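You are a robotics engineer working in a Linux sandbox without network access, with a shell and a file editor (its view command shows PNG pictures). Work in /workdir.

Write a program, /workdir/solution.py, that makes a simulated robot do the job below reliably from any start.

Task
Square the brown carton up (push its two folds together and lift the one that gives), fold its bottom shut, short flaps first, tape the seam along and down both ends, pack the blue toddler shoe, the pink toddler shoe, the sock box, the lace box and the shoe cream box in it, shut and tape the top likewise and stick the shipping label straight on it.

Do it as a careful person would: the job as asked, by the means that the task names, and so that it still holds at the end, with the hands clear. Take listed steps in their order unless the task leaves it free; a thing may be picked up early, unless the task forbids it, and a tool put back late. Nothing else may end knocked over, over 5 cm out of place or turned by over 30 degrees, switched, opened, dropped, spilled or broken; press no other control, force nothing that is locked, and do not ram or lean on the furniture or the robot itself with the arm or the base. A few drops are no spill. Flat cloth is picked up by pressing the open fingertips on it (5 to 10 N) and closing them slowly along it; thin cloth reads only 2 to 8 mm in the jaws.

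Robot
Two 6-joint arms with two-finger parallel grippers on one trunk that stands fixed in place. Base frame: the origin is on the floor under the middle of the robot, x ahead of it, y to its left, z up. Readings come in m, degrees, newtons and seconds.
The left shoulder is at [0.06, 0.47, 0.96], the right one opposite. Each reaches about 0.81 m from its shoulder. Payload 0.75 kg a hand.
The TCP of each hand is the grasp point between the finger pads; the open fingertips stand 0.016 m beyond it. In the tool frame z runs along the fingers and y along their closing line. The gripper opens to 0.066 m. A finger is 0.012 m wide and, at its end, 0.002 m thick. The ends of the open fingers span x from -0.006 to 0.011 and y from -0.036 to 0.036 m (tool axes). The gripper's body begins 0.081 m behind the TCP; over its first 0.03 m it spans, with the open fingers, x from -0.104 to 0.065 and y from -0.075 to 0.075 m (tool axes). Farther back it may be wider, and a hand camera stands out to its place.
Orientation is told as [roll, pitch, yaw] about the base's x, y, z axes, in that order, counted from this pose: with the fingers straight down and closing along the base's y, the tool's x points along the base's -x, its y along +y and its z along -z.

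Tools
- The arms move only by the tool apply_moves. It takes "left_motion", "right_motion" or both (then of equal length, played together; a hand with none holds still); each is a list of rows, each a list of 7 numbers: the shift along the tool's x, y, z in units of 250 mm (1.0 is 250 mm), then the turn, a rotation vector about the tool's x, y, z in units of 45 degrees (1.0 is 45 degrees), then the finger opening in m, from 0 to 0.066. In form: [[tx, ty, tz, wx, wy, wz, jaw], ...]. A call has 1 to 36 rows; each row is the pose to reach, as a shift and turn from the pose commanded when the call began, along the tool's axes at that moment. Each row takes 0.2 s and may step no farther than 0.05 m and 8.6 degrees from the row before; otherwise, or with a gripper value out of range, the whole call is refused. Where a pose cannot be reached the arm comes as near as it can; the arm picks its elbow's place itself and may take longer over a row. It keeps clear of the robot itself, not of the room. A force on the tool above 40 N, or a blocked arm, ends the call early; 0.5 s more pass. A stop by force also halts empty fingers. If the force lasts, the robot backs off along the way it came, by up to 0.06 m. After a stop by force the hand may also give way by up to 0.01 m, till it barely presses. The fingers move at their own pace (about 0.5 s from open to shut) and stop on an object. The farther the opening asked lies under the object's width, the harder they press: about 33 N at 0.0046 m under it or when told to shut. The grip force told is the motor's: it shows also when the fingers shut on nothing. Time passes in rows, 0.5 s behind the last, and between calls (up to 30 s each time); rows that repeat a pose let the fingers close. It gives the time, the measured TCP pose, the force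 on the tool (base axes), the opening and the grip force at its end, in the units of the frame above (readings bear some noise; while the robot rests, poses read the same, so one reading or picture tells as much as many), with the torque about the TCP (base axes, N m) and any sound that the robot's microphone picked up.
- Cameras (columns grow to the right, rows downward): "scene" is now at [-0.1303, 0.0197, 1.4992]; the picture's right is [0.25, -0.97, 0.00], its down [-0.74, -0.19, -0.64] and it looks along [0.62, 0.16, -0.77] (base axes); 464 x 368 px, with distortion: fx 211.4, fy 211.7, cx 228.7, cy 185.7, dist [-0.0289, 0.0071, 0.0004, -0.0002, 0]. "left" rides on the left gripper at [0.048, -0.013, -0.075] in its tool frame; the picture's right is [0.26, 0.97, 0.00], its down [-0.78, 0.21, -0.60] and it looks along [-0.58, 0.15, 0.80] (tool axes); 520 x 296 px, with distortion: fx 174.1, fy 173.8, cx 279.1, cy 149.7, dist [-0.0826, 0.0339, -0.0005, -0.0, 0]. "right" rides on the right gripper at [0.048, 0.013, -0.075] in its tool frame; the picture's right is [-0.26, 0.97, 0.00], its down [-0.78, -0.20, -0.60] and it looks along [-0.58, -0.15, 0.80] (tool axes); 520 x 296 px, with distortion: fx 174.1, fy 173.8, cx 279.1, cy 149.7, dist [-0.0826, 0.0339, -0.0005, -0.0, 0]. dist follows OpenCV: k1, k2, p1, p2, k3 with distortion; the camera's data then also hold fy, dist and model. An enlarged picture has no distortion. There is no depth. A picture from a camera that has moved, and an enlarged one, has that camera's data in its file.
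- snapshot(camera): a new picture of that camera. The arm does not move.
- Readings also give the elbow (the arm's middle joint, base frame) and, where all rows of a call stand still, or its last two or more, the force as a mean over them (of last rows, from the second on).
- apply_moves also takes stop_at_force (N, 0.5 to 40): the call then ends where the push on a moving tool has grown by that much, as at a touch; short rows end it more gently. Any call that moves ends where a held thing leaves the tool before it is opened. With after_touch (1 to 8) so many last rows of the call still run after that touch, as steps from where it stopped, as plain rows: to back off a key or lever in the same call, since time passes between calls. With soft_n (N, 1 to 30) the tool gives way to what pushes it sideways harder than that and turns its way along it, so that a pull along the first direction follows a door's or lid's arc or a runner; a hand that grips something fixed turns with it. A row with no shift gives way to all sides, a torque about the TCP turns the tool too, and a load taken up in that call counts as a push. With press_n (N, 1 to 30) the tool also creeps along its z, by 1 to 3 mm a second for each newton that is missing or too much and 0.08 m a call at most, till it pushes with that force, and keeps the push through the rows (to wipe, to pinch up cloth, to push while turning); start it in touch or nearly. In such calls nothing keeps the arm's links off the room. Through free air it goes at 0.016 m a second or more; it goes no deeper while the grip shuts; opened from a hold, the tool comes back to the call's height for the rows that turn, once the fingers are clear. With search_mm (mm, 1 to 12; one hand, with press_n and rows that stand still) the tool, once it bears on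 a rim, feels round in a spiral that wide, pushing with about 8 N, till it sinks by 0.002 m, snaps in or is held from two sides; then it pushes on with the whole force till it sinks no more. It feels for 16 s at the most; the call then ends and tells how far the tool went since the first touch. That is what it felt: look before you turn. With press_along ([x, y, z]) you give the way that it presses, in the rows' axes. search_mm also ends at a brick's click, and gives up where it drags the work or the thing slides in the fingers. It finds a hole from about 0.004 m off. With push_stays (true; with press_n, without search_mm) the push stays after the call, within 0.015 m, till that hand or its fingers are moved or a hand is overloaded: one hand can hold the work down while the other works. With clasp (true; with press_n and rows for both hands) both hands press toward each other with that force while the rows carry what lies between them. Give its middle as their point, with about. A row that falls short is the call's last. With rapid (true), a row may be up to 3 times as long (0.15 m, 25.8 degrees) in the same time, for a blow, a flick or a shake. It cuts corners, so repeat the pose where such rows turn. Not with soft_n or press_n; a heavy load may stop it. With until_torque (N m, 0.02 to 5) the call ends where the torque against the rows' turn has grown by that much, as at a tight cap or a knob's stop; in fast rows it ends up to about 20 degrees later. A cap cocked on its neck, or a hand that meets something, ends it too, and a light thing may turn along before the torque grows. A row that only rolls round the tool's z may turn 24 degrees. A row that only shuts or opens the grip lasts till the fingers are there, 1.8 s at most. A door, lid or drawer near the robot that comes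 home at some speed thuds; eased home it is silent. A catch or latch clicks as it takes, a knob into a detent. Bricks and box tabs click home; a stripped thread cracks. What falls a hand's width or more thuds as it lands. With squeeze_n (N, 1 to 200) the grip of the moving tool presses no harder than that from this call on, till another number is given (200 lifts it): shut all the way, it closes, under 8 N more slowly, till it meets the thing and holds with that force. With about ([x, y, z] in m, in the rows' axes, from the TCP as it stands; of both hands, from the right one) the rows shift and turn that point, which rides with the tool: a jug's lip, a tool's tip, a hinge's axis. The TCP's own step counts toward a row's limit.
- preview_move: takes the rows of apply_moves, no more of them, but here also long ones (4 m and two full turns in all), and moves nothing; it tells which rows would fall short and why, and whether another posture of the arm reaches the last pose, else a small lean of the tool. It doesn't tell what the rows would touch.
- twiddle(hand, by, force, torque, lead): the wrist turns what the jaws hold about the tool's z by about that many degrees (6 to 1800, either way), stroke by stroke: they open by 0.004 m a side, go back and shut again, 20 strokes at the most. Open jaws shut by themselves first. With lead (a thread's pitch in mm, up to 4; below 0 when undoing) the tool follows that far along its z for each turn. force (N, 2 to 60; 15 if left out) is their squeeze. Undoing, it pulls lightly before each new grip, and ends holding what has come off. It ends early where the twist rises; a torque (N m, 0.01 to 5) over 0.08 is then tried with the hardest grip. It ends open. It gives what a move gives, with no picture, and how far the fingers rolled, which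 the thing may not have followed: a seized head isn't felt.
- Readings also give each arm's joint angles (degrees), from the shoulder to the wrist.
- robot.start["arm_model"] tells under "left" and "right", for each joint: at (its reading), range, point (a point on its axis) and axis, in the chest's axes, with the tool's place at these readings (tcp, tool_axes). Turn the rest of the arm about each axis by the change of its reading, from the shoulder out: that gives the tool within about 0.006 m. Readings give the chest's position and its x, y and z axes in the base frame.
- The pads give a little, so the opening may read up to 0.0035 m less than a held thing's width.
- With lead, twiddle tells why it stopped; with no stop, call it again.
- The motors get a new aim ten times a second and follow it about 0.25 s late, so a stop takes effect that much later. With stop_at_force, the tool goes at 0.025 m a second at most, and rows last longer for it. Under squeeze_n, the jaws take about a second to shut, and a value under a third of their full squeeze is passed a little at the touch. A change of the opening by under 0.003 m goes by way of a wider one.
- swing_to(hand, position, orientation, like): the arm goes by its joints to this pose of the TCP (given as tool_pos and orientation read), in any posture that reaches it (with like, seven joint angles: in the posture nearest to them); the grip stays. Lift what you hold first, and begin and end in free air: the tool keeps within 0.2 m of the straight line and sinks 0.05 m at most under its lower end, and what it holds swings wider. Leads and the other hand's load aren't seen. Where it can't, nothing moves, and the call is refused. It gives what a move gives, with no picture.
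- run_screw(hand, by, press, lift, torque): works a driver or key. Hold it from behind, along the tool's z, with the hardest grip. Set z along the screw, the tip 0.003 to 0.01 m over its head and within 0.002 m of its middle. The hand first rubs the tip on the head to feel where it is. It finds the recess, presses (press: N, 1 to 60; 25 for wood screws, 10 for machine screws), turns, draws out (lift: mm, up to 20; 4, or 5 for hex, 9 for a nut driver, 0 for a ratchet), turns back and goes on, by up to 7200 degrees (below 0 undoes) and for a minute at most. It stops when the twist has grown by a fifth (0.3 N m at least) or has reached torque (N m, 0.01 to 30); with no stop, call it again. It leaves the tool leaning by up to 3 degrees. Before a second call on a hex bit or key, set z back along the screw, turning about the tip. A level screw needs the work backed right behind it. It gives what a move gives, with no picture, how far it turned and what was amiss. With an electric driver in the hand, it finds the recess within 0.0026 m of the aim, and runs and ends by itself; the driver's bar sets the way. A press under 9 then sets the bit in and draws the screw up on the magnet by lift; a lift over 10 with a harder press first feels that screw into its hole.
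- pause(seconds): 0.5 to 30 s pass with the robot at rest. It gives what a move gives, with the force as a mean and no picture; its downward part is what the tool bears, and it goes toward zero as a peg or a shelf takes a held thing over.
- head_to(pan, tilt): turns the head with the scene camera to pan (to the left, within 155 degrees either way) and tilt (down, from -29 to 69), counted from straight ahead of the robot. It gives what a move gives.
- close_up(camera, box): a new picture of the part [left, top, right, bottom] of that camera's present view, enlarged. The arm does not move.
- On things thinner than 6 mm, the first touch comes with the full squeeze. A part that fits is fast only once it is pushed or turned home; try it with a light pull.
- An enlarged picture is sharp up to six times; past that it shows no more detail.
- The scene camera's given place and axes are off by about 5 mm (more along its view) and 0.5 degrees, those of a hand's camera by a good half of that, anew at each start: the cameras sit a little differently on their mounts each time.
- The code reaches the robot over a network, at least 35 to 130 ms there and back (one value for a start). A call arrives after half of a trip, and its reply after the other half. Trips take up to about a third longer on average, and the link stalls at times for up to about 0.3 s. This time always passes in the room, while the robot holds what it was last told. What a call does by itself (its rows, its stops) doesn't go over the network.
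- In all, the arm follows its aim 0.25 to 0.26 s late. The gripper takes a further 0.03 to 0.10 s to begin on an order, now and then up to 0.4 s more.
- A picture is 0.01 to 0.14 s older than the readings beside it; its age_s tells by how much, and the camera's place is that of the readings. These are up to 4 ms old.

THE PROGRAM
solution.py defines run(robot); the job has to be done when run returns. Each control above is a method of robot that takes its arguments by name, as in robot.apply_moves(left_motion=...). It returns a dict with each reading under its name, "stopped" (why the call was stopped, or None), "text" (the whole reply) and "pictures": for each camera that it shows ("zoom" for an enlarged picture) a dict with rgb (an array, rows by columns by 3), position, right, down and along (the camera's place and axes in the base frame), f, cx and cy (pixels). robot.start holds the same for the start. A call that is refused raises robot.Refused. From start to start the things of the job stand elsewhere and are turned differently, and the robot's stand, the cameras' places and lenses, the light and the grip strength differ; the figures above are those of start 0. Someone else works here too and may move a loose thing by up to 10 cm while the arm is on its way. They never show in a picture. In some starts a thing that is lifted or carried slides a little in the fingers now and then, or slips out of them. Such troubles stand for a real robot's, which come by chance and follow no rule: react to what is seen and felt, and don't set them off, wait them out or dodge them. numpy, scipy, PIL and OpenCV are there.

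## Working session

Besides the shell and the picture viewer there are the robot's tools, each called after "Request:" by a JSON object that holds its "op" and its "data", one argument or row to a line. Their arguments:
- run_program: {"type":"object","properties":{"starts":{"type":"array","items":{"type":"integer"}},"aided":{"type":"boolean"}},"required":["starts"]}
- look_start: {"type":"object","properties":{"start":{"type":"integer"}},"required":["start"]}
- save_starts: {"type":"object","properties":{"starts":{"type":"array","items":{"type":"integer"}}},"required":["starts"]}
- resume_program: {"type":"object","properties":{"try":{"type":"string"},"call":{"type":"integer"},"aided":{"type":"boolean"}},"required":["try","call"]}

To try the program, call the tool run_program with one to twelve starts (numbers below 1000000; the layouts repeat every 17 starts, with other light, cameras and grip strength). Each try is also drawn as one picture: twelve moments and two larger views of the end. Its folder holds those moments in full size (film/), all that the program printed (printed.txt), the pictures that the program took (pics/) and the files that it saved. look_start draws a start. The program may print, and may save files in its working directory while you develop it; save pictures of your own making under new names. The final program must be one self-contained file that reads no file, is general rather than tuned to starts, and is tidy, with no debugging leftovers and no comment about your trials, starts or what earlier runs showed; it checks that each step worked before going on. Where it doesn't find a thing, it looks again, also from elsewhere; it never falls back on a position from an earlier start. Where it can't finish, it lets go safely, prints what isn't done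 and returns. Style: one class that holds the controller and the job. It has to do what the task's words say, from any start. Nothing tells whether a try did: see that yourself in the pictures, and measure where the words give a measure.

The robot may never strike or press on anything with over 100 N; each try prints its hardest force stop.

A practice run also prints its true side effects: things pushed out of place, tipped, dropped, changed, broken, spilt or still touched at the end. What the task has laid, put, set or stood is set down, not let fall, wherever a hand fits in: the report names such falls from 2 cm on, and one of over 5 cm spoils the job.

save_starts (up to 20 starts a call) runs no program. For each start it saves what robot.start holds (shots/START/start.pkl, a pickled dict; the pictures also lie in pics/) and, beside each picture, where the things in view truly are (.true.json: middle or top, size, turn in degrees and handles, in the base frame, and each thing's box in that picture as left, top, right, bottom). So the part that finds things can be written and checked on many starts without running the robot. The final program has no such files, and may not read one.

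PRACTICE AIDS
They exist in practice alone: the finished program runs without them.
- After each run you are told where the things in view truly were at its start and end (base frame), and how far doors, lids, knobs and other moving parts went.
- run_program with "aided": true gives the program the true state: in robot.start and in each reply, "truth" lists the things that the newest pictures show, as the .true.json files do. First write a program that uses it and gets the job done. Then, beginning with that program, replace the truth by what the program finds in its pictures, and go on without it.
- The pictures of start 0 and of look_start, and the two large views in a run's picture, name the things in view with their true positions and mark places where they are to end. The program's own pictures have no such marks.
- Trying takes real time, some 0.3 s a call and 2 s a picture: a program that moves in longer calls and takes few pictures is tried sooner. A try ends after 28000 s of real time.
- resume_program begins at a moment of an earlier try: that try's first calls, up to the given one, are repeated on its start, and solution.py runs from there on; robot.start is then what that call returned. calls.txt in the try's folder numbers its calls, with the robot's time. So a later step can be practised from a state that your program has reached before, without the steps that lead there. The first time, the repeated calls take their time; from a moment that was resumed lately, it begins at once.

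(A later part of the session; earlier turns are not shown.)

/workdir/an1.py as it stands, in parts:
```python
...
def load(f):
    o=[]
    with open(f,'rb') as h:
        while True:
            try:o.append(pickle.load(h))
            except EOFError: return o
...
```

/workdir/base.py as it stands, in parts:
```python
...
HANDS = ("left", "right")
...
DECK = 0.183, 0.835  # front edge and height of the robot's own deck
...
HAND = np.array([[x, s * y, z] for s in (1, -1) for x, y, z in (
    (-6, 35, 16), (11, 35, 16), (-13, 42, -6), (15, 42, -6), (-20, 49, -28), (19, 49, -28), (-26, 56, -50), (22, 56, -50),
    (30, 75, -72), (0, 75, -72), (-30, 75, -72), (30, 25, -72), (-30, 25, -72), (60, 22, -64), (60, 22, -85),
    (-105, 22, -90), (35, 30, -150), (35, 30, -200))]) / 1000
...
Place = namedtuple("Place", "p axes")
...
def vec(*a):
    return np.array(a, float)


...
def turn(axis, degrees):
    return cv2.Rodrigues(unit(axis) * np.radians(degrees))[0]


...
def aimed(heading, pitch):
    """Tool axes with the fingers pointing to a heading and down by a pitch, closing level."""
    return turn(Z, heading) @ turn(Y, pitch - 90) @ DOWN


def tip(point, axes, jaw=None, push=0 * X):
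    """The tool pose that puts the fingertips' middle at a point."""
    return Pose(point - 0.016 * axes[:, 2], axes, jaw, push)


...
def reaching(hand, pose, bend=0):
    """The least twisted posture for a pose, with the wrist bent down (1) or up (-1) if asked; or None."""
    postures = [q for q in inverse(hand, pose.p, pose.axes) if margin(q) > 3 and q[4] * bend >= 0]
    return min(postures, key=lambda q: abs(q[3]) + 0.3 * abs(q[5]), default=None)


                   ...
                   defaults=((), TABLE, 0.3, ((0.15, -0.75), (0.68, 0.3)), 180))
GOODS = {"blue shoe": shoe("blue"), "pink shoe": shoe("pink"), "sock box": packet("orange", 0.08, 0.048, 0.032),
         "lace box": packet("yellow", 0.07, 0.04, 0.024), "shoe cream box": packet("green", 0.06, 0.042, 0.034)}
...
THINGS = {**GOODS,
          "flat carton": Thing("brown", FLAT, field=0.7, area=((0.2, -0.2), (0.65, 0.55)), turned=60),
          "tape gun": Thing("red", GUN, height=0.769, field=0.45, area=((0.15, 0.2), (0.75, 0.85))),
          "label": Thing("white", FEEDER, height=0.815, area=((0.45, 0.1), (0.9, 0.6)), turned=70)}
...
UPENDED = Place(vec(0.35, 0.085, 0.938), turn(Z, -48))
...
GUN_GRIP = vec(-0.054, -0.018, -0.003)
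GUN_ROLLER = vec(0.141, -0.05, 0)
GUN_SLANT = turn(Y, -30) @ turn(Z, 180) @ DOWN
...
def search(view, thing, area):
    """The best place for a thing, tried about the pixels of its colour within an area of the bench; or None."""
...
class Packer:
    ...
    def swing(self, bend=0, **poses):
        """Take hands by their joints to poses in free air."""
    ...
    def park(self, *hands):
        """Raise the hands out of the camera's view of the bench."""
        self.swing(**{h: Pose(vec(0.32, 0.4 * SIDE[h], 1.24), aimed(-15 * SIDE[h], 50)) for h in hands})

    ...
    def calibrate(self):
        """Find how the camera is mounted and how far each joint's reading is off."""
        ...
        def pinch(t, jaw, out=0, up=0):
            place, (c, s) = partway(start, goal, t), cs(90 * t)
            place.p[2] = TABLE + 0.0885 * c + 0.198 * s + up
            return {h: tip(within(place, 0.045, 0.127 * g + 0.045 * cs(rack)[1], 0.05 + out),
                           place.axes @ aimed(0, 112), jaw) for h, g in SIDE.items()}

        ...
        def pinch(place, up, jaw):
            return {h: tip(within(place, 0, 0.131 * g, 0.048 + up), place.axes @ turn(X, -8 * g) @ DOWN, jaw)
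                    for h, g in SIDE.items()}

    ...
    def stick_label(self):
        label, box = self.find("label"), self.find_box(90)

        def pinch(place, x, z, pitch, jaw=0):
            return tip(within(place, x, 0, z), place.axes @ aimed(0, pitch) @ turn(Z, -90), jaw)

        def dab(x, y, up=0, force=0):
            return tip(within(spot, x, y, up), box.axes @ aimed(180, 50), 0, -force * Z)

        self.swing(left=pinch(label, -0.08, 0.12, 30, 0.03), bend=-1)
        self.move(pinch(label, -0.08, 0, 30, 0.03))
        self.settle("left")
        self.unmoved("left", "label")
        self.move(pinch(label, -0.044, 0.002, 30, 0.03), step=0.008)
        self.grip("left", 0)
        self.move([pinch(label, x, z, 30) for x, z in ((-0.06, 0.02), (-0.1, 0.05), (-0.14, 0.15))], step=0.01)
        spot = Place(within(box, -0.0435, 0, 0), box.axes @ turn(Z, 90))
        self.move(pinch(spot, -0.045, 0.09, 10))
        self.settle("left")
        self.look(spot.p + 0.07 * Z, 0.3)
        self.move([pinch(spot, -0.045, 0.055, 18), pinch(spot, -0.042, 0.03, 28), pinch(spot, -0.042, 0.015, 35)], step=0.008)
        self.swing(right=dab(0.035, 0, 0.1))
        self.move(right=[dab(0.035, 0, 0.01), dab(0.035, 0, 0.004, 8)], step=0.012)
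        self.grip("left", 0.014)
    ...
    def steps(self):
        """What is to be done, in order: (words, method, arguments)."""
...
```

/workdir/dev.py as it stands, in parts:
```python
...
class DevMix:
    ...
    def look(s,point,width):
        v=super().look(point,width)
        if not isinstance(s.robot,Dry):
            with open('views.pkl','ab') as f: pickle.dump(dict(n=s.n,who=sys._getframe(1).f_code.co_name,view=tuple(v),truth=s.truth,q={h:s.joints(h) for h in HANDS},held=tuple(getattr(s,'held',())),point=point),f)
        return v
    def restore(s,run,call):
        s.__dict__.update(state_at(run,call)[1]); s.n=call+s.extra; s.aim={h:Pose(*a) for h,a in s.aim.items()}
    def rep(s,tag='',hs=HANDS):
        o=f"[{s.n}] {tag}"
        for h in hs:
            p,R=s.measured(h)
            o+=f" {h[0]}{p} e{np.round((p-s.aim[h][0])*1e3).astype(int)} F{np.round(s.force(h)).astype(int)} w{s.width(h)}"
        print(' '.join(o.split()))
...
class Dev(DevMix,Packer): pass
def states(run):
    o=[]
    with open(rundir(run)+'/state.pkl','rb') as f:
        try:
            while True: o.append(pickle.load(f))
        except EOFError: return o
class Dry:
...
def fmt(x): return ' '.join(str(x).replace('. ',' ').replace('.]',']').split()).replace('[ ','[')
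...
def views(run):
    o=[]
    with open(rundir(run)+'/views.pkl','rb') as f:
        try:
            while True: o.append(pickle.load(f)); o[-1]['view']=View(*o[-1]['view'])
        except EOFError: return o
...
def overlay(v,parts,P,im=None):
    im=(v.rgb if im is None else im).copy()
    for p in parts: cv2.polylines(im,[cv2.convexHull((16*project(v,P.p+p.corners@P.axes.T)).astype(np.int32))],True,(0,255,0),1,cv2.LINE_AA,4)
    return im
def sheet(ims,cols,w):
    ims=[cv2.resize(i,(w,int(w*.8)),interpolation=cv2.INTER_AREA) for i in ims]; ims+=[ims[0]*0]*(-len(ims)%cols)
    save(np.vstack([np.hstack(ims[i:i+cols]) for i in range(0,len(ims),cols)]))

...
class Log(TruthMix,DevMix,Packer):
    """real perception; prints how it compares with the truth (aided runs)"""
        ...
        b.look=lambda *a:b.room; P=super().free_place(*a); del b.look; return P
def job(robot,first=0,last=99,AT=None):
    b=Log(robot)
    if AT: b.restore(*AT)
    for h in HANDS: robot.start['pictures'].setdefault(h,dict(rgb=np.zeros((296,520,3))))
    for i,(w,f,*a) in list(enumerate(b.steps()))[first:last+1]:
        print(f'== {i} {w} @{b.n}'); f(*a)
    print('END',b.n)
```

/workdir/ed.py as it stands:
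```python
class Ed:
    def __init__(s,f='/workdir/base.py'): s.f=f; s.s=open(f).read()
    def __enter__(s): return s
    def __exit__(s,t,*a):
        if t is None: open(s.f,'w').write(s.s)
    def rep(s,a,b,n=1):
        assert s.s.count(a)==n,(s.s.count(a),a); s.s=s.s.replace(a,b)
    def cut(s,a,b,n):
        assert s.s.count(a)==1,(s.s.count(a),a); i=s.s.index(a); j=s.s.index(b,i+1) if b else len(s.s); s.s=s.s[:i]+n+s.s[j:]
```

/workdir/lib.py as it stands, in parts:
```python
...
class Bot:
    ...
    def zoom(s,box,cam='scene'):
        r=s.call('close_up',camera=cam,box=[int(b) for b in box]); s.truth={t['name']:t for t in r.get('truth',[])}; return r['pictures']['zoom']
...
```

```bash
cd /workdir && export OMP_NUM_THREADS=1 && python3 - <<'E'
from ed import Ed
with Ed() as e:
    e.rep("pinch(label, -0.08, 0.12, 30, 0.03), bend=-1","pinch(label, -0.08, 0.14, 10, 0.03), bend=-1")
    e.rep("[pinch(label, x, z, 30) for x, z in ((-0.06, 0.02), (-0.1, 0.05), (-0.14, 0.15))]","[pinch(label, -0.06, 0.02, 30), pinch(label, -0.1, 0.05, 25), pinch(label, -0.14, 0.15, 10)]")
with Ed('dev.py') as e:
    e.cut("def job(robot",None,'''def job(robot,first=0,last=99,AT=None,extra=None):
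    import contextlib,traceback
    b=Log(robot); err=None
    if AT: b.restore(*AT)
    for h in HANDS: robot.start['pictures'].setdefault(h,dict(rgb=np.zeros((296,520,3))))
    with open('log.txt','w',buffering=1) as o, contextlib.redirect_stdout(o):
        try:
            for i,(w,f,*a) in list(enumerate(b.steps()))[first:last+1]:
                print(f'== {i} {w} @{b.n}'); f(*a)
            if extra: extra(b)
        except Exception as e: err=f"ERR {repr(e)[:200]} {[f'{x.name}:{x.lineno}' for x in traceback.extract_tb(e.__traceback__)][1:]}"; print(err)
    print(err or 'END',b.n)
''')
E
python3 dryall.py | cut -c1-230 | grep ERR; cat > solution.py <<'E'
import sys
sys.path.insert(0,'/workdir')
from dev import *
def run(robot): job(robot)
E
```

```text
(no output)
```

Request:
{"op": "run_program", "data": {
  "starts": [14,4],
  "aided": true
}}

```text
start 14: the program ran to its end; ended at 6 s after 5 calls; force stops 0; side effects: none; picture: runs/075_start14/film.png
truly, at the start (base frame, m): blue toddler shoe middle [0.444, -0.457, 0.781], turned 1.0 degrees; brown carton inside top [0.405, 0.13, 0.828], turned -90.0 degrees; pink toddler shoe middle [0.594, -0.331, 0.781], turned -108.0 degrees; sock box middle [0.459, -0.301, 0.756], turned 68.0 degrees; lace box middle [0.327, -0.352, 0.752], turned -81.0 degrees; shoe cream box middle [0.485, -0.392, 0.757], turned -89.0 degrees; shipping label middle [0.685, 0.235, 0.815], turned -90.0 degrees; brown carton back bottom flap middle [0.356, -0.04, 0.752], turned to 0.0 degrees (shut 90.0, open 0.0); brown carton front bottom flap middle [0.356, 0.13, 0.742], turned to 0.0 degrees (shut 90.0, open 0.0); brown carton right wall middle [0.455, -0.08, 0.745], turned to 2.0 degrees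 (shut 90.0, open 0.0); brown carton right bottom flap middle [0.36, -0.08, 0.745], turned to -0.0 degrees (shut 90.0, open 0.0); brown carton left bottom flap middle [0.36, 0.17, 0.749], turned to 0.0 degrees (shut 90.0, open 0.0); brown carton back wall middle [0.455, -0.04, 0.752], turned to 178.0 degrees (shut 90.0, open 0.0); brown carton left wall middle [0.455, 0.17, 0.749], turned to 2.0 degrees (shut 90.0, open 0.0); brown carton back top flap middle [0.554, -0.04, 0.752], turned to 0.0 degrees (shut 90.0, open 0.0); brown carton front top flap middle [0.554, 0.13, 0.742], turned to 0.0 degrees (shut 90.0, open 0.0)
truly, at the end (base frame, m): blue toddler shoe middle [0.444, -0.457, 0.781], turned 1.0 degrees; brown carton inside top [0.405, 0.13, 0.828], turned -90.0 degrees; pink toddler shoe middle [0.594, -0.331, 0.781], turned -108.0 degrees; sock box middle [0.459, -0.301, 0.756], turned 68.0 degrees; lace box middle [0.327, -0.352, 0.752], turned -81.0 degrees; shoe cream box middle [0.485, -0.392, 0.757], turned -89.0 degrees; shipping label middle [0.685, 0.235, 0.815], turned -90.0 degrees
truly, parts that move: brown carton back bottom flap turns from 90 (shut) to 0 (open) degrees: 0 at the start, 0 to 0 on the way, 0 at the end; brown carton front bottom flap turns from 90 (shut) to 0 (open) degrees: 0 at the start, 0 to 0 on the way, 0 at the end; brown carton right wall turns from 90 (shut) to 0 (open) degrees: 2 at the start, 2 to 2 on the way, 2 at the end; brown carton right bottom flap turns from 90 (shut) to 0 (open) degrees: -0 at the start, -0 to -0 on the way, -0 at the end; brown carton left bottom flap turns from 90 (shut) to 0 (open) degrees: 0 at the start, 0 to 0 on the way, 0 at the end; brown carton back wall turns from 90 (shut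) to 0 (open) degrees: 178 at the start, 178 to 178 on the way, 178 at the end; brown carton left wall turns from 90 (shut) to 0 (open) degrees: 2 at the start, 2 to 2 on the way, 2 at the end; brown carton back top flap turns from 90 (shut) to 0 (open) degrees: 0 at the start, 0 to 0 on the way, 0 at the end
ERR TypeError("'NoneType' object is not iterable") ['calibrate:605', 'look:25'] 5

start 4: the program ran to its end; ended at 6 s after 5 calls; force stops 0; side effects: none; picture: runs/075_start4/film.png
truly, at the start (base frame, m): blue toddler shoe middle [0.416, -0.082, 0.781], turned -149.0 degrees; brown carton inside top [0.324, 0.288, 0.828], turned -113.0 degrees; pink toddler shoe middle [0.489, -0.31, 0.781], turned -71.0 degrees; sock box middle [0.259, -0.183, 0.756], turned -18.0 degrees; lace box middle [0.389, -0.217, 0.752], turned -165.0 degrees; shoe cream box middle [0.235, -0.375, 0.757], turned -68.0 degrees; shipping label middle [0.583, 0.336, 0.815], turned -102.0 degrees; brown carton right top flap middle [0.374, 0.038, 0.745], turned to -0.0 degrees (shut 90.0, open 0.0); brown carton back top flap middle [0.393, 0.073, 0.752], turned to 0.0 degrees (shut 90.0, open 0.0); brown carton left wall middle [0.386, 0.305, 0.749], turned to 2.0 degrees (shut 90.0, open 0.0); brown carton left top flap middle [0.473, 0.267, 0.749], turned to 0.0 degrees (shut 90.0, open 0.0); brown carton back wall middle [0.303, 0.112, 0.752], turned to 178.0 degrees (shut 90.0, open 0.0); label feeder middle [0.608, 0.33, 0.777], turned -102.0 degrees; brown carton left bottom flap middle [0.298, 0.342, 0.749], turned to 0.0 degrees (shut 90.0, open 0.0); brown carton front top flap middle [0.461, 0.229, 0.742], turned to 0.0 degrees (shut 90.0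, open 0.0); brown carton front bottom flap middle [0.279, 0.307, 0.742], turned to 0.0 degrees (shut 90.0, open 0.0)
truly, at the end (base frame, m): blue toddler shoe middle [0.416, -0.082, 0.781], turned -149.0 degrees; brown carton inside top [0.324, 0.288, 0.828], turned -113.0 degrees; pink toddler shoe middle [0.489, -0.31, 0.781], turned -71.0 degrees; sock box middle [0.259, -0.183, 0.756], turned -18.0 degrees; lace box middle [0.389, -0.217, 0.752], turned -165.0 degrees; shoe cream box middle [0.235, -0.375, 0.757], turned -68.0 degrees; shipping label middle [0.583, 0.336, 0.815], turned -102.0 degrees
truly, parts that move: brown carton right top flap turns from 90 (shut) to 0 (open) degrees: -0 at the start, -0 to -0 on the way, -0 at the end; brown carton back top flap turns from 90 (shut) to 0 (open) degrees: 0 at the start, 0 to 0 on the way, 0 at the end; brown carton left wall turns from 90 (shut) to 0 (open) degrees: 2 at the start, 2 to 2 on the way, 2 at the end; brown carton left top flap turns from 90 (shut) to 0 (open) degrees: 0 at the start, 0 to 0 on the way, 0 at the end; brown carton back wall turns from 90 (shut) to 0 (open) degrees: 178 at the start, 178 to 178 on the way, 178 at the end; brown carton left bottom flap turns from 90 (shut) to 0 (open) degrees: 0 at the start, 0 to 0 on the way, 0 at the end; brown carton front top flap turns from 90 (shut) to 0 (open) degrees: 0 at the start, 0 to 0 on the way, 0 at the end; brown carton front bottom flap turns from 90 (shut) to 0 (open) degrees: 0 at the start, 0 to 0 on the way, 0 at the end
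ERR TypeError("'NoneType' object is not iterable") ['calibrate:605', 'look:25'] 5
```

```bash
cd /workdir && export OMP_NUM_THREADS=1 && python3 - <<'E'
from ed import Ed
with Ed('dev.py') as e:
    e.rep("held=tuple(getattr(s,'held',()))","held=tuple(s.held or ()),box=tuple(s.box or ())")
    e.rep("        if not isinstance(s.robot,Dry):\n            with open('views","        if getattr(s.robot,'dry',0)!=1:\n            with open('views")
E
cat > smoke.py <<'E'
from dev import *
import base,shutil,traceback
shutil.rmtree('/tmp/sm',ignore_errors=True); os.makedirs('/tmp/sm'); os.chdir('/tmp/sm')
r=Dry(14); r.dry=2; b=Log(r)
base.demand=lambda c,m:c or print('   demand:',m[:60])
b.calibrate(); b.mount*=0; b.offset={h:np.zeros(6) for h in HANDS}; b.park(*HANDS)
b.box=UPENDED; b.held=Place(GUN_SLANT.T @ (GUN_ROLLER - GUN_GRIP), GUN_SLANT.T)
for f,*a in [(b.find,n) for n in THINGS]+[(b.find_tube,),(b.find_box,0),(b.find_roller,),(b.unmoved,'right','blue shoe')]:
    t=time.time()
    try: f(*a)
    except Exception as e: print('ERR',repr(e),[f'{x.name}:{x.lineno}' for x in traceback.extract_tb(e.__traceback__)][1:])
    print(f.__name__,a,round(time.time()-t,1))
E
python3 smoke.py
```

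```text
find ['blue shoe'] 5.3
find ['pink shoe'] 1.1
ERR RuntimeError('the sock box is nowhere to be seen') ['find:244', 'find:655']
find ['sock box'] 4.8
find ['lace box'] 4.1
find ['shoe cream box'] 4.2
find ['flat carton'] 0.5
find ['tape gun'] 0.7
find ['label'] 3.0
 tube [469 260] -1 -85
find_tube [] 0.2
   demand: the carton does not stand as it should
 box [293 28] -18 true 
find_box [0] 0.3
   demand: the tape gun is not in the fingers
held [187 32 73] true
find_roller [] 0.2
 glance [0 0] 0 [0.66 0.14]
unmoved ['right', 'blue shoe'] 0.1
```

Request:
{"op": "run_program", "data": {
  "starts": [14,4],
  "aided": true
}}

```text
start 14: the program ran to its end; ended at 414 s after 219 calls; force stops 0; side effects: none; picture: runs/076_start14/film.png
truly, at the start (base frame, m): blue toddler shoe middle [0.444, -0.457, 0.781], turned 1.0 degrees; brown carton inside top [0.405, 0.13, 0.828], turned -90.0 degrees; pink toddler shoe middle [0.594, -0.331, 0.781], turned -108.0 degrees; sock box middle [0.459, -0.301, 0.756], turned 68.0 degrees; lace box middle [0.327, -0.352, 0.752], turned -81.0 degrees; shoe cream box middle [0.485, -0.392, 0.757], turned -89.0 degrees; shipping label middle [0.685, 0.235, 0.815], turned -90.0 degrees; brown carton back bottom flap middle [0.356, -0.04, 0.752], turned to 0.0 degrees (shut 90.0, open 0.0); brown carton front bottom flap middle [0.356, 0.13, 0.742], turned to 0.0 degrees (shut 90.0, open 0.0); brown carton right wall middle [0.455, -0.08, 0.745], turned to 2.0 degrees (shut 90.0, open 0.0); brown carton right bottom flap middle [0.36, -0.08, 0.745], turned to -0.0 degrees (shut 90.0, open 0.0); brown carton left bottom flap middle [0.36, 0.17, 0.749], turned to 0.0 degrees (shut 90.0, open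 0.0); brown carton back wall middle [0.455, -0.04, 0.752], turned to 178.0 degrees (shut 90.0, open 0.0); brown carton left wall middle [0.455, 0.17, 0.749], turned to 2.0 degrees (shut 90.0, open 0.0); brown carton back top flap middle [0.554, -0.04, 0.752], turned to 0.0 degrees (shut 90.0, open 0.0); brown carton front top flap middle [0.554, 0.13, 0.742], turned to 0.0 degrees (shut 90.0, open 0.0)
truly, at the end (base frame, m): brown carton middle [0.4, 0.031, 0.742], turned -91.0 degrees; blue toddler shoe middle [0.444, -0.457, 0.781], turned 1.0 degrees; brown carton inside top [0.35, 0.032, 0.828], turned -91.0 degrees; pink toddler shoe middle [0.594, -0.331, 0.781], turned -108.0 degrees; sock box middle [0.577, -0.49, 0.756], turned 170.0 degrees; lace box middle [0.327, -0.352, 0.752], turned -81.0 degrees; shoe cream box middle [0.485, -0.392, 0.757], turned -89.0 degrees; shipping label middle [0.685, 0.235, 0.815], turned -90.0 degrees; brown carton left wall middle [0.401, 0.076, 0.772], turned to 18.3 degrees (shut 90.0, open 0.0); brown carton left top flap middle [0.496, 0.073, 0.772], turned to 0.0 degrees (shut 90.0, open 0.0); brown carton left bottom flap middle [0.306, 0.078, 0.772], turned to 0.0 degrees (shut 90.0, open 0.0); red tape gun middle [0.474, 0.409, 0.769], turned 10.0 degrees; brown carton front top flap middle [0.499, 0.028, 0.742], turned to 0.0 degrees (shut 90.0, open 0.0); brown carton front bottom flap middle [0.301, 0.033, 0.742], turned to 0.2 degrees (shut 90.0, open 0.0); brown carton back wall middle [0.396, -0.131, 0.799], turned to 161.7 degrees (shut 90.0, open 0.0); brown carton right wall middle [0.395, -0.176, 0.769], turned to 18.3 degrees (shut 90.0, open 0.0)
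truly, parts that move: brown carton back bottom flap turns from 90 (shut) to 0 (open) degrees: 0 at the start, 0 to 0 on the way, 0 at the end; brown carton front bottom flap turns from 90 (shut) to 0 (open) degrees: 0 at the start, 0 to 0.2 on the way, 0.2 at the end; brown carton right wall turns from 90 (shut) to 0 (open) degrees: 2 at the start, 2 to 76.1 on the way, 18.3 at the end; brown carton right bottom flap turns from 90 (shut) to 0 (open) degrees: -0 at the start, -0 to -0 on the way, -0 at the end; brown carton left bottom flap turns from 90 (shut) to 0 (open) degrees: 0 at the start, 0 to 0 on the way, 0 at the end; brown carton back wall turns from 90 (shut) to 0 (open) degrees: 178 at the start, 103.9 to 178 on the way, 161.7 at the end; brown carton left wall turns from 90 (shut) to 0 (open) degrees: 2 at the start, 2 to 76.1 on the way, 18.3 at the end; brown carton back top flap turns from 90 (shut) to 0 (open) degrees: 0 at the start, 0 to 0 on the way, 0 at the end
ERR RuntimeError('the carton stayed flat') ['square_up:856', 'demand:408'] 219

start 4: the program ran to its end; ended at 451 s after 239 calls; force stops 0; side effects: none; picture: runs/076_start4/film.png
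truly, at the start (base frame, m): blue toddler shoe middle [0.416, -0.082, 0.781], turned -149.0 degrees; brown carton inside top [0.324, 0.288, 0.828], turned -113.0 degrees; pink toddler shoe middle [0.489, -0.31, 0.781], turned -71.0 degrees; sock box middle [0.259, -0.183, 0.756], turned -18.0 degrees; lace box middle [0.389, -0.217, 0.752], turned -165.0 degrees; shoe cream box middle [0.235, -0.375, 0.757], turned -68.0 degrees; shipping label middle [0.583, 0.336, 0.815], turned -102.0 degrees; brown carton right top flap middle [0.374, 0.038, 0.745], turned to -0.0 degrees (shut 90.0, open 0.0); brown carton back top flap middle [0.393, 0.073, 0.752], turned to 0.0 degrees (shut 90.0, open 0.0); brown carton left wall middle [0.386, 0.305, 0.749], turned to 2.0 degrees (shut 90.0, open 0.0); brown carton left top flap middle [0.473, 0.267, 0.749], turned to 0.0 degrees (shut 90.0, open 0.0); brown carton back wall middle [0.303, 0.112, 0.752], turned to 178.0 degrees (shut 90.0, open 0.0); label feeder middle [0.608, 0.33, 0.777], turned -102.0 degrees; brown carton left bottom flap middle [0.298, 0.342, 0.749], turned to 0.0 degrees (shut 90.0, open 0.0); brown carton front top flap middle [0.461, 0.229, 0.742], turned to 0.0 degrees (shut 90.0, open 0.0); brown carton front bottom flap middle [0.279, 0.307, 0.742], turned to 0.0 degrees (shut 90.0, open 0.0)
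truly, at the end (base frame, m): blue toddler shoe middle [0.346, -0.347, 0.781], turned 122.0 degrees; brown carton inside top [0.324, 0.288, 0.828], turned -113.0 degrees; pink toddler shoe middle [0.489, -0.31, 0.781], turned -71.0 degrees; sock box middle [0.573, -0.225, 0.756], turned -157.0 degrees; shoe cream box middle [0.235, -0.375, 0.757], turned -68.0 degrees; shipping label middle [0.583, 0.336, 0.815], turned -102.0 degrees; brown carton left wall middle [0.386, 0.305, 0.749], turned to 2.0 degrees (shut 90.0, open 0.0); brown carton right wall middle [0.287, 0.075, 0.745], turned to 2.0 degrees (shut 90.0, open 0.0); red tape gun middle [0.436, 0.542, 0.769], turned -12.0 degrees; brown carton left bottom flap middle [0.298, 0.342, 0.749], turned to 0.0 degrees (shut 90.0, open 0.0); brown carton left top flap middle [0.473, 0.267, 0.749], turned to 0.0 degrees (shut 90.0, open 0.0); brown carton right top flap middle [0.374, 0.038, 0.745], turned to -0.0 degrees (shut 90.0, open 0.0); brown carton right bottom flap middle [0.2, 0.113, 0.745], turned to -0.0 degrees (shut 90.0, open 0.0); brown carton back wall middle [0.303, 0.112, 0.752], turned to 178.0 degrees (shut 90.0, open 0.0); brown carton front bottom flap middle [0.279, 0.307, 0.742], turned to 0.0 degrees (shut 90.0, open 0.0); brown carton front top flap middle [0.461, 0.229, 0.742], turned to 0.0 degrees (shut 90.0, open 0.0)
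truly, parts that move: brown carton right top flap turns from 90 (shut) to 0 (open) degrees: -0 at the start, -0 to -0 on the way, -0 at the end; brown carton back top flap turns from 90 (shut) to 0 (open) degrees: 0 at the start, 0 to 0 on the way, 0 at the end; brown carton left wall turns from 90 (shut) to 0 (open) degrees: 2 at the start, 2 to 2 on the way, 2 at the end; brown carton left top flap turns from 90 (shut) to 0 (open) degrees: 0 at the start, 0 to 0 on the way, 0 at the end; brown carton back wall turns from 90 (shut) to 0 (open) degrees: 178 at the start, 178 to 178 on the way, 178 at the end; brown carton left bottom flap turns from 90 (shut) to 0 (open) degrees: 0 at the start, 0 to 0 on the way, 0 at the end; brown carton front top flap turns from 90 (shut) to 0 (open) degrees: 0 at the start, 0 to 0 on the way, 0 at the end; brown carton front bottom flap turns from 90 (shut) to 0 (open) degrees: 0 at the start, 0 to 0 on the way, 0 at the end
ERR RuntimeError('right hand out of reach, approached as far as the arm can') ['square_up:854', 'break_open:836', 'move:503', 'demand:408'] 239
```

```bash
cd /workdir; for d in runs/076*; do echo $d; cut -c1-190 $d/log.txt | tail -50; done
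```

```text
runs/076_start14
== 0 check the cameras and arms @0
== 1 make room @158
[162] OFF flat carton [442 257] 2 true [455 256] 0
 to [577 -487] 82
[173] pick sock box [458 -300] -23 0 (0, 70, 0)
 glance [-0 2] 1 [0.57 0.06]
[190] OFF flat carton [442 258] 1 true [455 256] 0
== 2 square the carton up @200
 tube [447 261] 0 -85
[203] OFF flat carton [442 257] 1 true [455 256] 0
[210] touch box[0.455 0.051 0.804] -0 tilt90 rack2 l0 r-0 f0 L e[5 0 3] F[-5 15 8] w50 R e[-1 10 2] F[2 -7 1] w50
[212] lift box[0.454 0.056 0.83 ] -1 tilt90 rack20 l0 f0 L e[5 -0 2] F[-2 22 10] w50 R e[-5 11 0] F[0 -20 2] w50
[214] open box[0.452 0.06 0.854] -1 tilt90 rack34 l0 r-0 L e[14 16 2] F[-1 16 13] w50 R e[-9 13 -4] F[0 -4 -2] w50
[217] wide box[0.4 0.01 0.886] -3 tilt90 rack76 l0 r-0 L e[10 2 8] F[2 11 13] w49 R e[2 3 3] F[-2 -5 4] w50
 tube [395 160] -1 -68
ERR RuntimeError('the carton stayed flat') ['square_up:856', 'demand:408']
runs/076_start4
== 0 check the cameras and arms @0
== 1 make room @160
[171] OFF sock box [248 -177] -156 true [259 -183] 72
 to [351 -347] 125
[176] pick blue shoe [421 -81] -146 8 (0, 100, 0)
 glance [4 -2] 1 [0.71 0.05]
 to [574 -223] 113
[205] pick sock box [264 -183] -108 13 (0, 70, -10)
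 glance [8 17] 9 [0.21 0.17]
== 2 square the carton up @233
 tube [423 386] -23 -85
!! 239 right hand row 4 (row 4: the arm would meet the robot's body; short by 0.02 m and 0.0 degrees)
ERR RuntimeError('right hand out of reach, approached as far as the arm can') ['square_up:854', 'break_open:836', 'move:503', 'demand:408']
```

```bash
cd /workdir && ls runs/01[2-5]*/ | head -40; for r in 13 14 15; do cut -c1-200 runs/0${r}_*/printed.txt | tail -22; echo; done; ls exp1* 2>/dev/null
```

```text
runs/012_start14/:
calls.txt
film
film.png
log.pkl
pics
printed.txt
solution.py

runs/013_start14/:
calls.txt
film
film.png
log.pkl
pics
printed.txt
solution.py

runs/014_start14/:
calls.txt
film
film.png
log.pkl
pics
printed.txt
solution.py

runs/015_start14/:
calls.txt
film
film.png
log.pkl
pics
printed.txt
solution.py
6 2.0 [0.407, 0.156, 0.837] [0.4447, -0.1554, 0.7851] [2.6, -8.5, -3.5]
8 2.0 [0.407, 0.159, 0.841] [0.4447, -0.1545, 0.7996] [0.9, -7.4, -2.9]
10 2.0 [0.408, 0.162, 0.844] [0.4463, -0.1525, 0.8128] [0.5, -7.5, -2.7]
12 2.0 [0.408, 0.166, 0.848] [0.4471, -0.1502, 0.8271] [0.8, -8.0, -3.0]
14 2.0 [0.408, 0.17, 0.852] [0.4471, -0.1473, 0.8434] [0.8, -8.4, -1.7]
16 2.0 [0.409, 0.174, 0.856] [0.4482, -0.1436, 0.8585] [0.6, -7.4, -1.0]
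18 2.0 [0.409, 0.177, 0.859] [0.45, -0.14, 0.8723] [0.2, -10.9, 0.1]
20 2.0 [0.409, 0.181, 0.863] [0.4499, -0.1356, 0.8863] [-0.6, -10.5, -0.4]
22 2.0 [0.409, 0.186, 0.866] [0.4508, -0.1304, 0.9007] [-0.7, -10.7, 0.2]
24 2.0 [0.41, 0.19, 0.869] [0.4524, -0.1249, 0.9146] [-1.0, -11.8, 0.4]
26 2.0 [0.41, 0.195, 0.872] [0.4526, -0.1188, 0.9293] [0.5, -11.3, 1.5]

L 34.0 [0.415, 0.151, 0.834] [0.4594, -0.1285, 0.8566] [4.0, -0.3, -1.3]
65 60.9 [0.417, 0.15, 0.831] [0.4663, -0.0736, 0.9002] [-4.5, -7.4, 3.9]
back 36.2 [0.416, 0.151, 0.83] [0.462, -0.1256, 0.8515] [0.5, -1.3, 2.3]
90 82.7 [0.423, 0.154, 0.831] [0.4749, -0.0085, 0.9224] [-7.2, -14.0, 7.1]
back 35.2 [0.418, 0.157, 0.828] [0.4563, -0.1223, 0.8519] [0.7, 0.8, 1.6]
105 88.6 [0.439, 0.157, 0.828] [0.4957, 0.0141, 0.9251] [-9.6, -24.6, 15.2]
back 36.9 [0.43, 0.154, 0.828] [0.4557, -0.1218, 0.8482] [1.4, 0.7, 0.9]
120 51.9 [0.444, 0.227, 0.878] [0.4933, 0.0553, 0.9025] [-6.5, -22.0, 9.7]
back 37.1 [0.433, 0.15, 0.828] [0.4539, -0.1226, 0.8441] [2.2, 0.9, -0.3]
wait 36.3 [0.433, 0.15, 0.828] [0.4537, -0.1236, 0.8433] [1.5, 0.6, -0.1]

STOP 4 stopped in row 5 (left hand): the force on the tool passed its limit at 40 N (the readings are from after the stop); the commanded pose is now the measured one
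4 L [65.7] [0.444, 0.131, 0.863] [0.4677, -0.0898, 0.889] [3.2, -0.7, 0.0]
5 L [81.8] [0.408, 0.022, 0.86] [0.4194, -0.154, 0.9242] [4.5, 1.6, -0.1]
6 115 [121.2] [0.406, 0.02, 0.857] [0.4184, -0.0427, 0.9216] [-3.3, -4.3, 1.1]
8 125 [115.2] [0.405, 0.042, 0.828] [0.4191, -0.0266, 0.9078] [-3.2, -4.8, 1.0]
9 125 [117.8] [0.405, 0.043, 0.828] [0.42, -0.0195, 0.9037] [-4.0, -4.9, 0.6]
10 140 [132.1] [0.407, 0.047, 0.828] [0.4183, 0.0129, 0.8738] [-2.7, -4.6, 1.8]
11 165 [135.0] [0.426, 0.088, 0.828] [0.4356, 0.0534, 0.8619] [-8.8, -17.2, 28.9]
13 150 [134.9] [0.426, 0.087, 0.828] [0.4238, 0.0372, 0.8461] [5.0, 3.6, -0.9]
14 135 [115.9] [0.424, 0.094, 0.828] [0.4165, 0.0114, 0.8768] [4.6, 3.5, -2.9]
15 120 [99.0] [0.424, 0.094, 0.828] [0.4163, -0.0237, 0.9049] [4.1, 4.0, -0.9]
16 105 [86.0] [0.424, 0.094, 0.828] [0.4167, -0.0652, 0.9215] [4.5, 3.3, -2.0]
17 90 [84.1] [0.424, 0.094, 0.828] [0.4172, -0.1096, 0.9298] [3.5, 2.4, -1.5]
18 75 [84.1] [0.424, 0.094, 0.828] [0.4177, -0.1528, 0.9256] [4.3, 2.8, -0.9]
19 60 [84.1] [0.424, 0.094, 0.828] [0.4166, -0.1921, 0.9087] [4.3, 1.3, -1.5]
20 45 [84.1] [0.424, 0.094, 0.828] [0.417, -0.2268, 0.8895] [-0.4, 1.1, 1.1]
21 30 [84.1] [0.424, 0.094, 0.828] [0.4174, -0.2543, 0.855] [1.6, 1.4, 1.9]
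23 wait [84.1] [0.424, 0.094, 0.828] [0.4161, -0.2554, 0.853] [-0.8, 0.8, 1.3]
```

```bash
cd /workdir && ls runs/076_start14/pics | tail -12; python3 - <<'E'
from dev import *
fs=sorted(glob.glob('runs/076_start14/pics/*zoom.png'))[-5:]
V=[v for v in views('076_start4') if v['who']=='glance']
ims=[cv2.imread(f)[...,::-1] for f in fs[:1]+fs[2:]]+[overlay(v['view'],THINGS[v['name']].parts,Place(*v['place'])) for v in V]
sheet(ims,3,480)
E
```

```text
246_scene.json
246_scene.png
247_zoom.json
247_zoom.png
249_zoom.json
249_zoom.png
251_zoom.json
251_zoom.png
254_zoom.json
254_zoom.png
256_zoom.json
256_zoom.png
```

View /workdir/pics/a.png

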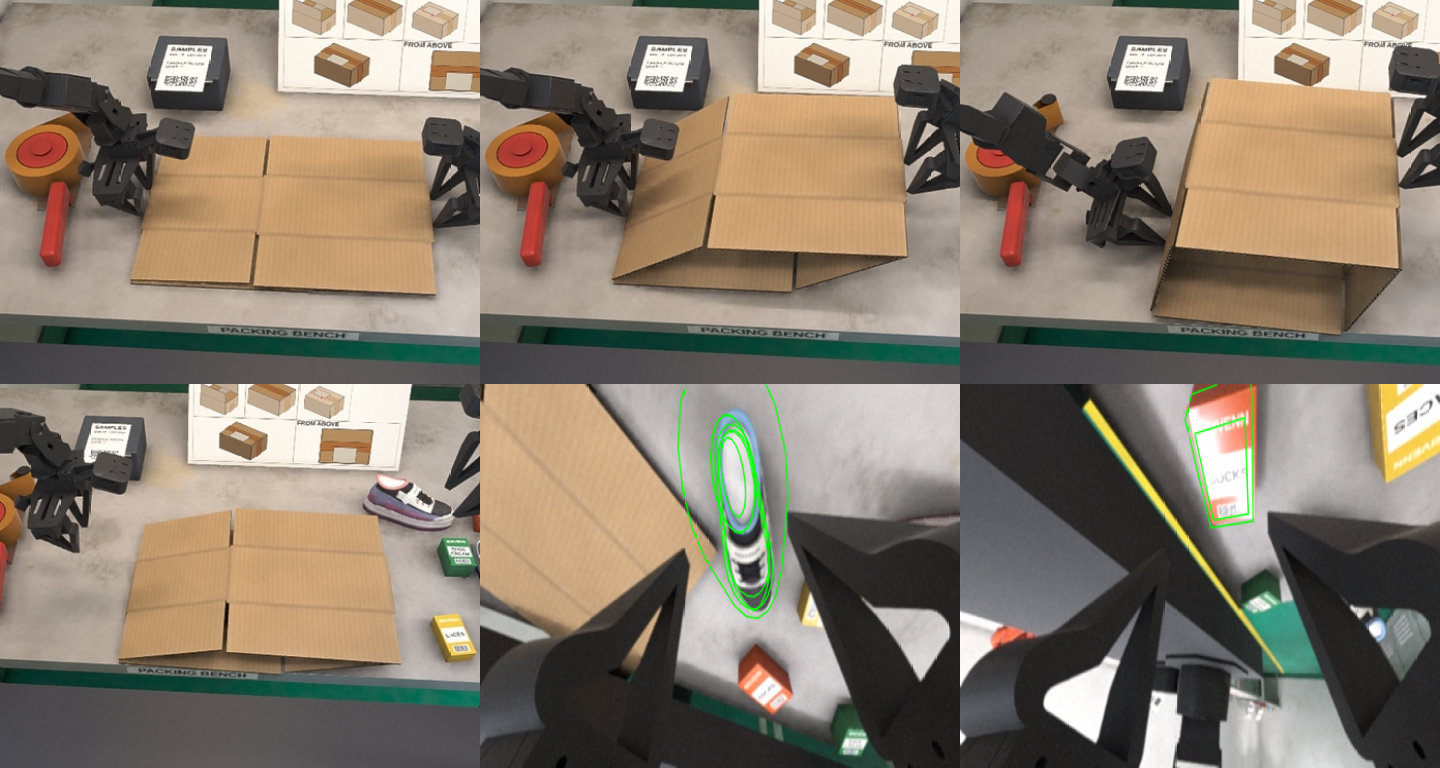

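```bash
cd /workdir && cat runs/015_start14/solution.py | cut -c1-260; head -12 runs/015_start14/printed.txt | cut -c1-150; grep -n "body" runs/076_start4/calls.txt | cut -c1-300; tail -3 runs/076_start4/calls.txt | cut -c1-200; python3 - <<'E'
from dev import *
S=states('076_start4')
for t,d,r in S[-3:]: print(t,r['right_tool_pos'],r['right_orientation'],r['right_joint angles'],r['right_elbow'],d['aim']['right'][0])
E
```

```text
import sys, os, time
sys.path.insert(0,'/workdir')
from lib import *
def run(robot):
    b=Bot(robot); resync(b,12)
    C=V(0.45,0.10,0.83)
    def ang(): return [b.truth[f'brown carton {w} wall']['now'] for w in ('left','right','back') if f'brown carton {w} wall' in b.truth][:1]
    def see(tag): print(b.n,tag,ang(),b.truth['brown carton inside']['top'],b.last['right_tool_pos'],b.last['right_wrist_force'])
    x=0.46
    RR=frame(V(0,1,-1),-X)
    def low(p): return tip(p,RR,0.05)
    b.at(C,0.65)
    def arc(a,r=0.165,y=0.02): return low((x,y-r*np.cos(np.radians(a)),0.753+r*np.sin(np.radians(a))))
    RL=frame(V(0,-2.7,-1),Y)
    b.move(left=tip((x,0.275,0.745),frame(V(0,-0.8,-1),Y),0),right=arc(40,0.172))
    b.move(left=tip((x,0.27,0.79),RL,0),right=arc(75,0.17),step=0.02); see('L')
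    x=0.42
    b.move(left=tip((x,0.15,0.785),RL,0),right=arc(75,0.17,-0.1),step=0.02); see('L')
    b.move(right=[arc(a,0.17,-0.1) for a in range(75,116,5)],step=0.02); see(115)
    b.at(C,0.65)
    b.move(left=[tip((x,0.15,0.785),RL,0),tip((x,0.2,0.81),RL,0),tip((x,0.33,0.85),RL,0)],right=[arc(a,0.165,-0.1) for a in (118,120,122)],step=0.02); see(125)
    for A in (125,140,165):
        b.move(right=[arc(a,0.165,-0.1) for a in range(120,A+1,5)],step=0.02); see(A)
    b.at(C,0.65)
    for A in range(150,29,-15):
        b.move(right=[arc(A,0.17,-0.1)],step=0.02); see(A)
    b.at(C,0.65)
    b.call('pause',seconds=20); see('wait')
STOP 4 stopped in row 5 (left hand): the force on the tool passed its limit at 40 N (the readings are from after the stop); the commanded pose is now 
4 L [65.7] [0.444, 0.131, 0.863] [0.4677, -0.0898, 0.889] [3.2, -0.7, 0.0]
5 L [81.8] [0.408, 0.022, 0.86] [0.4194, -0.154, 0.9242] [4.5, 1.6, -0.1]
6 115 [121.2] [0.406, 0.02, 0.857] [0.4184, -0.0427, 0.9216] [-3.3, -4.3, 1.1]
8 125 [115.2] [0.405, 0.042, 0.828] [0.4191, -0.0266, 0.9078] [-3.2, -4.8, 1.0]
9 125 [117.8] [0.405, 0.043, 0.828] [0.42, -0.0195, 0.9037] [-4.0, -4.9, 0.6]
10 140 [132.1] [0.407, 0.047, 0.828] [0.4183, 0.0129, 0.8738] [-2.7, -4.6, 1.8]
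11 165 [135.0] [0.426, 0.088, 0.828] [0.4356, 0.0534, 0.8619] [-8.8, -17.2, 28.9]
13 150 [134.9] [0.426, 0.087, 0.828] [0.4238, 0.0372, 0.8461] [5.0, 3.6, -0.9]
14 135 [115.9] [0.424, 0.094, 0.828] [0.4165, 0.0114, 0.8768] [4.6, 3.5, -2.9]
15 120 [99.0] [0.424, 0.094, 0.828] [0.4163, -0.0237, 0.9049] [4.1, 4.0, -0.9]
16 105 [86.0] [0.424, 0.094, 0.828] [0.4167, -0.0652, 0.9215] [4.5, 3.3, -2.0]
237 448.1 s apply_moves
238 449.2 s pause
239 450.6 s apply_moves
448.1 [0.2393, -0.0288, 0.8739] [-3.0, -29.4, 73.8] [67.9, 16.1, 0.0, 111.7, -0.3, 22.7, -4.9] [0.113, -0.34, 1.2319] [ 0.253 -0.032  0.878]
449.2 [0.239, -0.0291, 0.8731] [-2.9, -29.4, 73.7] [67.9, 16.2, 0.0, 111.7, -0.2, 22.6, -4.9] [0.1132, -0.339, 1.231] [ 0.253 -0.032  0.878]
450.6 [0.2396, -0.0312, 0.8028] [-2.3, -29.7, 73.0] [67.6, 25.2, 0.0, 114.7, 1.7, 10.4, -6.4] [0.129, -0.302, 1.2058] [ 0.253 -0.032  0.788]
```

```bash
cd /workdir && cat > solution.py <<'E'
import sys
sys.path.insert(0,'/workdir')
from dev import *
@guarded
def run(robot):
    b=Dev(robot); b.park(*HANDS); rng=np.random.default_rng(0); L=[]
    while len(L)<160:
        y=rng.choice([-0.02,-0.12,-0.25,-0.38]); A=turn(Z,rng.uniform(-180,180))@turn(X,rng.uniform(-35,35))@aimed(0,rng.uniform(50,120)); z=rng.choice([0.742,0.76,0.78])
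        P=[tip(vec(x,y,z),A) for x in np.arange(0.355,0.179,-0.005)]
        Q=[reaching('right',p) for p in (P[0]._replace(p=P[0].p+0.15*Z),P[0],P[-1])]
        if any(q is None or q[4]<8 for q in Q) or np.ptp(Q,axis=0).max()>80: continue
        try: b.swing(right=P[0]._replace(p=P[0].p+0.17*Z))
        except RuntimeError: continue
        p0,a0=b.sent['right']
        r=robot.preview_move(right_motion=[np.r_[a0.T@(p.p-p0)/0.25,Rot.from_matrix(a0.T@A).as_rotvec(degrees=True)/45,0.066].tolist() for p in P])
        L.append(([tuple(p[:2]) for p in P],r['text']))
    pickle.dump(L,open('prev.pkl','wb')); print(L[0][1][:500])
E
```

```text
(no output)
```

Request:
{"op": "run_program", "data": {
  "starts": [1],
  "aided": true
}}

```text
start 1: the program ran to its end; ended at 1168 s after 514 calls; force stops 0; side effects: none; picture: runs/077_start1/film.png
truly, at the start (base frame, m): blue toddler shoe middle [0.373, -0.159, 0.781], turned -20.0 degrees; brown carton inside top [0.351, 0.189, 0.828], turned -88.0 degrees; pink toddler shoe middle [0.283, -0.278, 0.781], turned 12.0 degrees; sock box middle [0.482, -0.303, 0.756], turned -18.0 degrees; lace box middle [0.216, -0.105, 0.752], turned 5.0 degrees; shoe cream box middle [0.247, -0.392, 0.757], turned 7.0 degrees; shipping label middle [0.605, 0.219, 0.815], turned -90.0 degrees; brown carton back bottom flap middle [0.307, 0.017, 0.752], turned to 0.0 degrees (shut 90.0, open 0.0); brown carton back wall middle [0.406, 0.021, 0.752], turned to 178.0 degrees (shut 90.0, open 0.0); brown carton left bottom flap middle [0.304, 0.227, 0.749], turned to 0.0 degrees (shut 90.0, open 0.0); brown carton front bottom flap middle [0.301, 0.187, 0.742], turned to 0.0 degrees (shut 90.0, open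 0.0); brown carton back top flap middle [0.505, 0.024, 0.752], turned to 0.0 degrees (shut 90.0, open 0.0); brown carton left wall middle [0.399, 0.231, 0.749], turned to 2.0 degrees (shut 90.0, open 0.0); brown carton left top flap middle [0.494, 0.234, 0.749], turned to 0.0 degrees (shut 90.0, open 0.0); brown carton front top flap middle [0.499, 0.194, 0.742], turned to 0.0 degrees (shut 90.0, open 0.0); carton leaflet middle [0.689, -0.114, 0.873], turned -82.0 degrees
truly, at the end (base frame, m): blue toddler shoe middle [0.373, -0.159, 0.781], turned -20.0 degrees; brown carton inside top [0.351, 0.189, 0.828], turned -88.0 degrees; pink toddler shoe middle [0.283, -0.278, 0.781], turned 12.0 degrees; sock box middle [0.482, -0.303, 0.756], turned -18.0 degrees; lace box middle [0.216, -0.105, 0.752], turned 5.0 degrees; shoe cream box middle [0.247, -0.392, 0.757], turned 7.0 degrees; shipping label middle [0.605, 0.219, 0.815], turned -90.0 degrees; brown carton back bottom flap middle [0.307, 0.017, 0.752], turned to 0.0 degrees (shut 90.0, open 0.0); brown carton back wall middle [0.406, 0.021, 0.752], turned to 178.0 degrees (shut 90.0, open 0.0); brown carton back top flap middle [0.505, 0.024, 0.752], turned to 0.0 degrees (shut 90.0, open 0.0); brown carton front bottom flap middle [0.301, 0.187, 0.742], turned to 0.0 degrees (shut 90.0, open 0.0); brown carton left bottom flap middle [0.304, 0.227, 0.749], turned to 0.0 degrees (shut 90.0, open 0.0); brown carton left wall middle [0.399, 0.231, 0.749], turned to 2.0 degrees (shut 90.0, open 0.0); brown carton front top flap middle [0.499, 0.194, 0.742], turned to 0.0 degrees (shut 90.0, open 0.0); brown carton left top flap middle [0.494, 0.234, 0.749], turned to 0.0 degrees (shut 90.0, open 0.0); carton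 leaflet middle [0.689, -0.114, 0.873], turned -82.0 degrees
truly, parts that move: brown carton back bottom flap turns from 90 (shut) to 0 (open) degrees: 0 at the start, 0 to 0 on the way, 0 at the end; brown carton back wall turns from 90 (shut) to 0 (open) degrees: 178 at the start, 178 to 178 on the way, 178 at the end; brown carton left bottom flap turns from 90 (shut) to 0 (open) degrees: 0 at the start, 0 to 0 on the way, 0 at the end; brown carton front bottom flap turns from 90 (shut) to 0 (open) degrees: 0 at the start, 0 to 0 on the way, 0 at the end; brown carton back top flap turns from 90 (shut) to 0 (open) degrees: 0 at the start, 0 to 0 on the way, 0 at the end; brown carton left wall turns from 90 (shut) to 0 (open) degrees: 2 at the start, 2 to 2 on the way, 2 at the end; brown carton left top flap turns from 90 (shut) to 0 (open) degrees: 0 at the start, 0 to 0 on the way, 0 at the end; brown carton front top flap turns from 90 (shut) to 0 (open) degrees: 0 at the start, 0 to 0 on the way, 0 at the end
right hand would fall short: row 30, 31, 32, 33, 34, 35, 36 (row 30: the arm would meet the robot's body; short by 0.005 m and 0.0 degrees; no clear posture reaches the last pose from here)
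```

```bash
cd /workdir && export OMP_NUM_THREADS=1 && cat > k4.py <<'E'
from dev import *
import re
L=pickle.load(open('runs/077_start1/prev.pkl','rb')); D=[]
for P,t in L:
    m=re.search(r'\(row (\d+): ([^;]*)',t)
    if m and 'body' not in m[2]: continue
    i=int(m[1])-1 if m else 36
    D.append((P,i))
print(len(D),np.percentile([P[min(i,35)][0][0] for P,i in D],[0,25,50,75,100]),sum(i==36 for P,i in D),sum(i==0 for P,i in D))
def cl(p,A,pts=HAND):
    w=p+pts@A.T; return np.maximum(w[:,0]-DECK[0],w[:,2]-DECK[1])
o=np.array([(cl(*P[i]).min()*1000,cl(*P[i]).argmin()%18,P[i][0][1]*100) for P,i in D if 0<i<36])
for k in np.unique(o[:,1]): print(int(k),fmt(HAND[int(k)]*1000),fmt(np.sort(o[o[:,1]==k,0]).round()))
print('free',fmt(np.sort([cl(*P[35]).min()*1000 for P,i in D if i==36]).round()))
E
python3 k4.py
```

```text
160 [0.184 0.203 0.217 0.238 0.313] 1 0
0 [-6 35 16] [-18 -17 -16 -16 -15 -15 -15 -14 -14 -14 -14 -13 -12 -12 -11 -11 -6]
1 [11 35 16] [-17 -17 -17 -16 -16 -16 -16 -16 -15 -15 -15 -15 -14 -14 -14 -13 -12 -12 -11 -7 -3]
2 [-13 42 -6] [-14 -12 -12 -11 -11 -10 -9 -7 -7 -5]
3 [15 42 -6] [-14 -11 -10 -10 -9 -9]
4 [-20 49 -28] [-11 -11 -10 -10 -9 -9 -9 -9 -9 -8 -7 -6 -6 -4 -3]
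5 [19 49 -28] [-10 -9 -9 -8 -8 -8 -7 -7 -6 -5 -4 -2 2]
6 [-26 56 -50] [-13 -12 -12 -11 -11 -10 -10 -9 -9 -8 -7 -7]
7 [22 56 -50] [-10 -10 -9 -8 -8 -7 -7 -7 -7 -6 -6 -6 -5]
8 [30 75 -72] [-22 -21 -19 -17 -17 -17 -16 -14 -14 -14 -13 -13 -13 -12 -12 -11 -10 -10 -9 -8 -8 -7 -6]
10 [-30 75 -72] [-19 -18 -16 -15 -14 -13 -12 -12 -9 -9 -3]
13 [60 22 -64] [-19 -16 -13 -10 -8 -3]
14 [60 22 -85] [-21]
15 [-105 22 -90] [-13 -11 -11 -11 -10 -6 -3 -2 -1 1 28]
free [-10]
```

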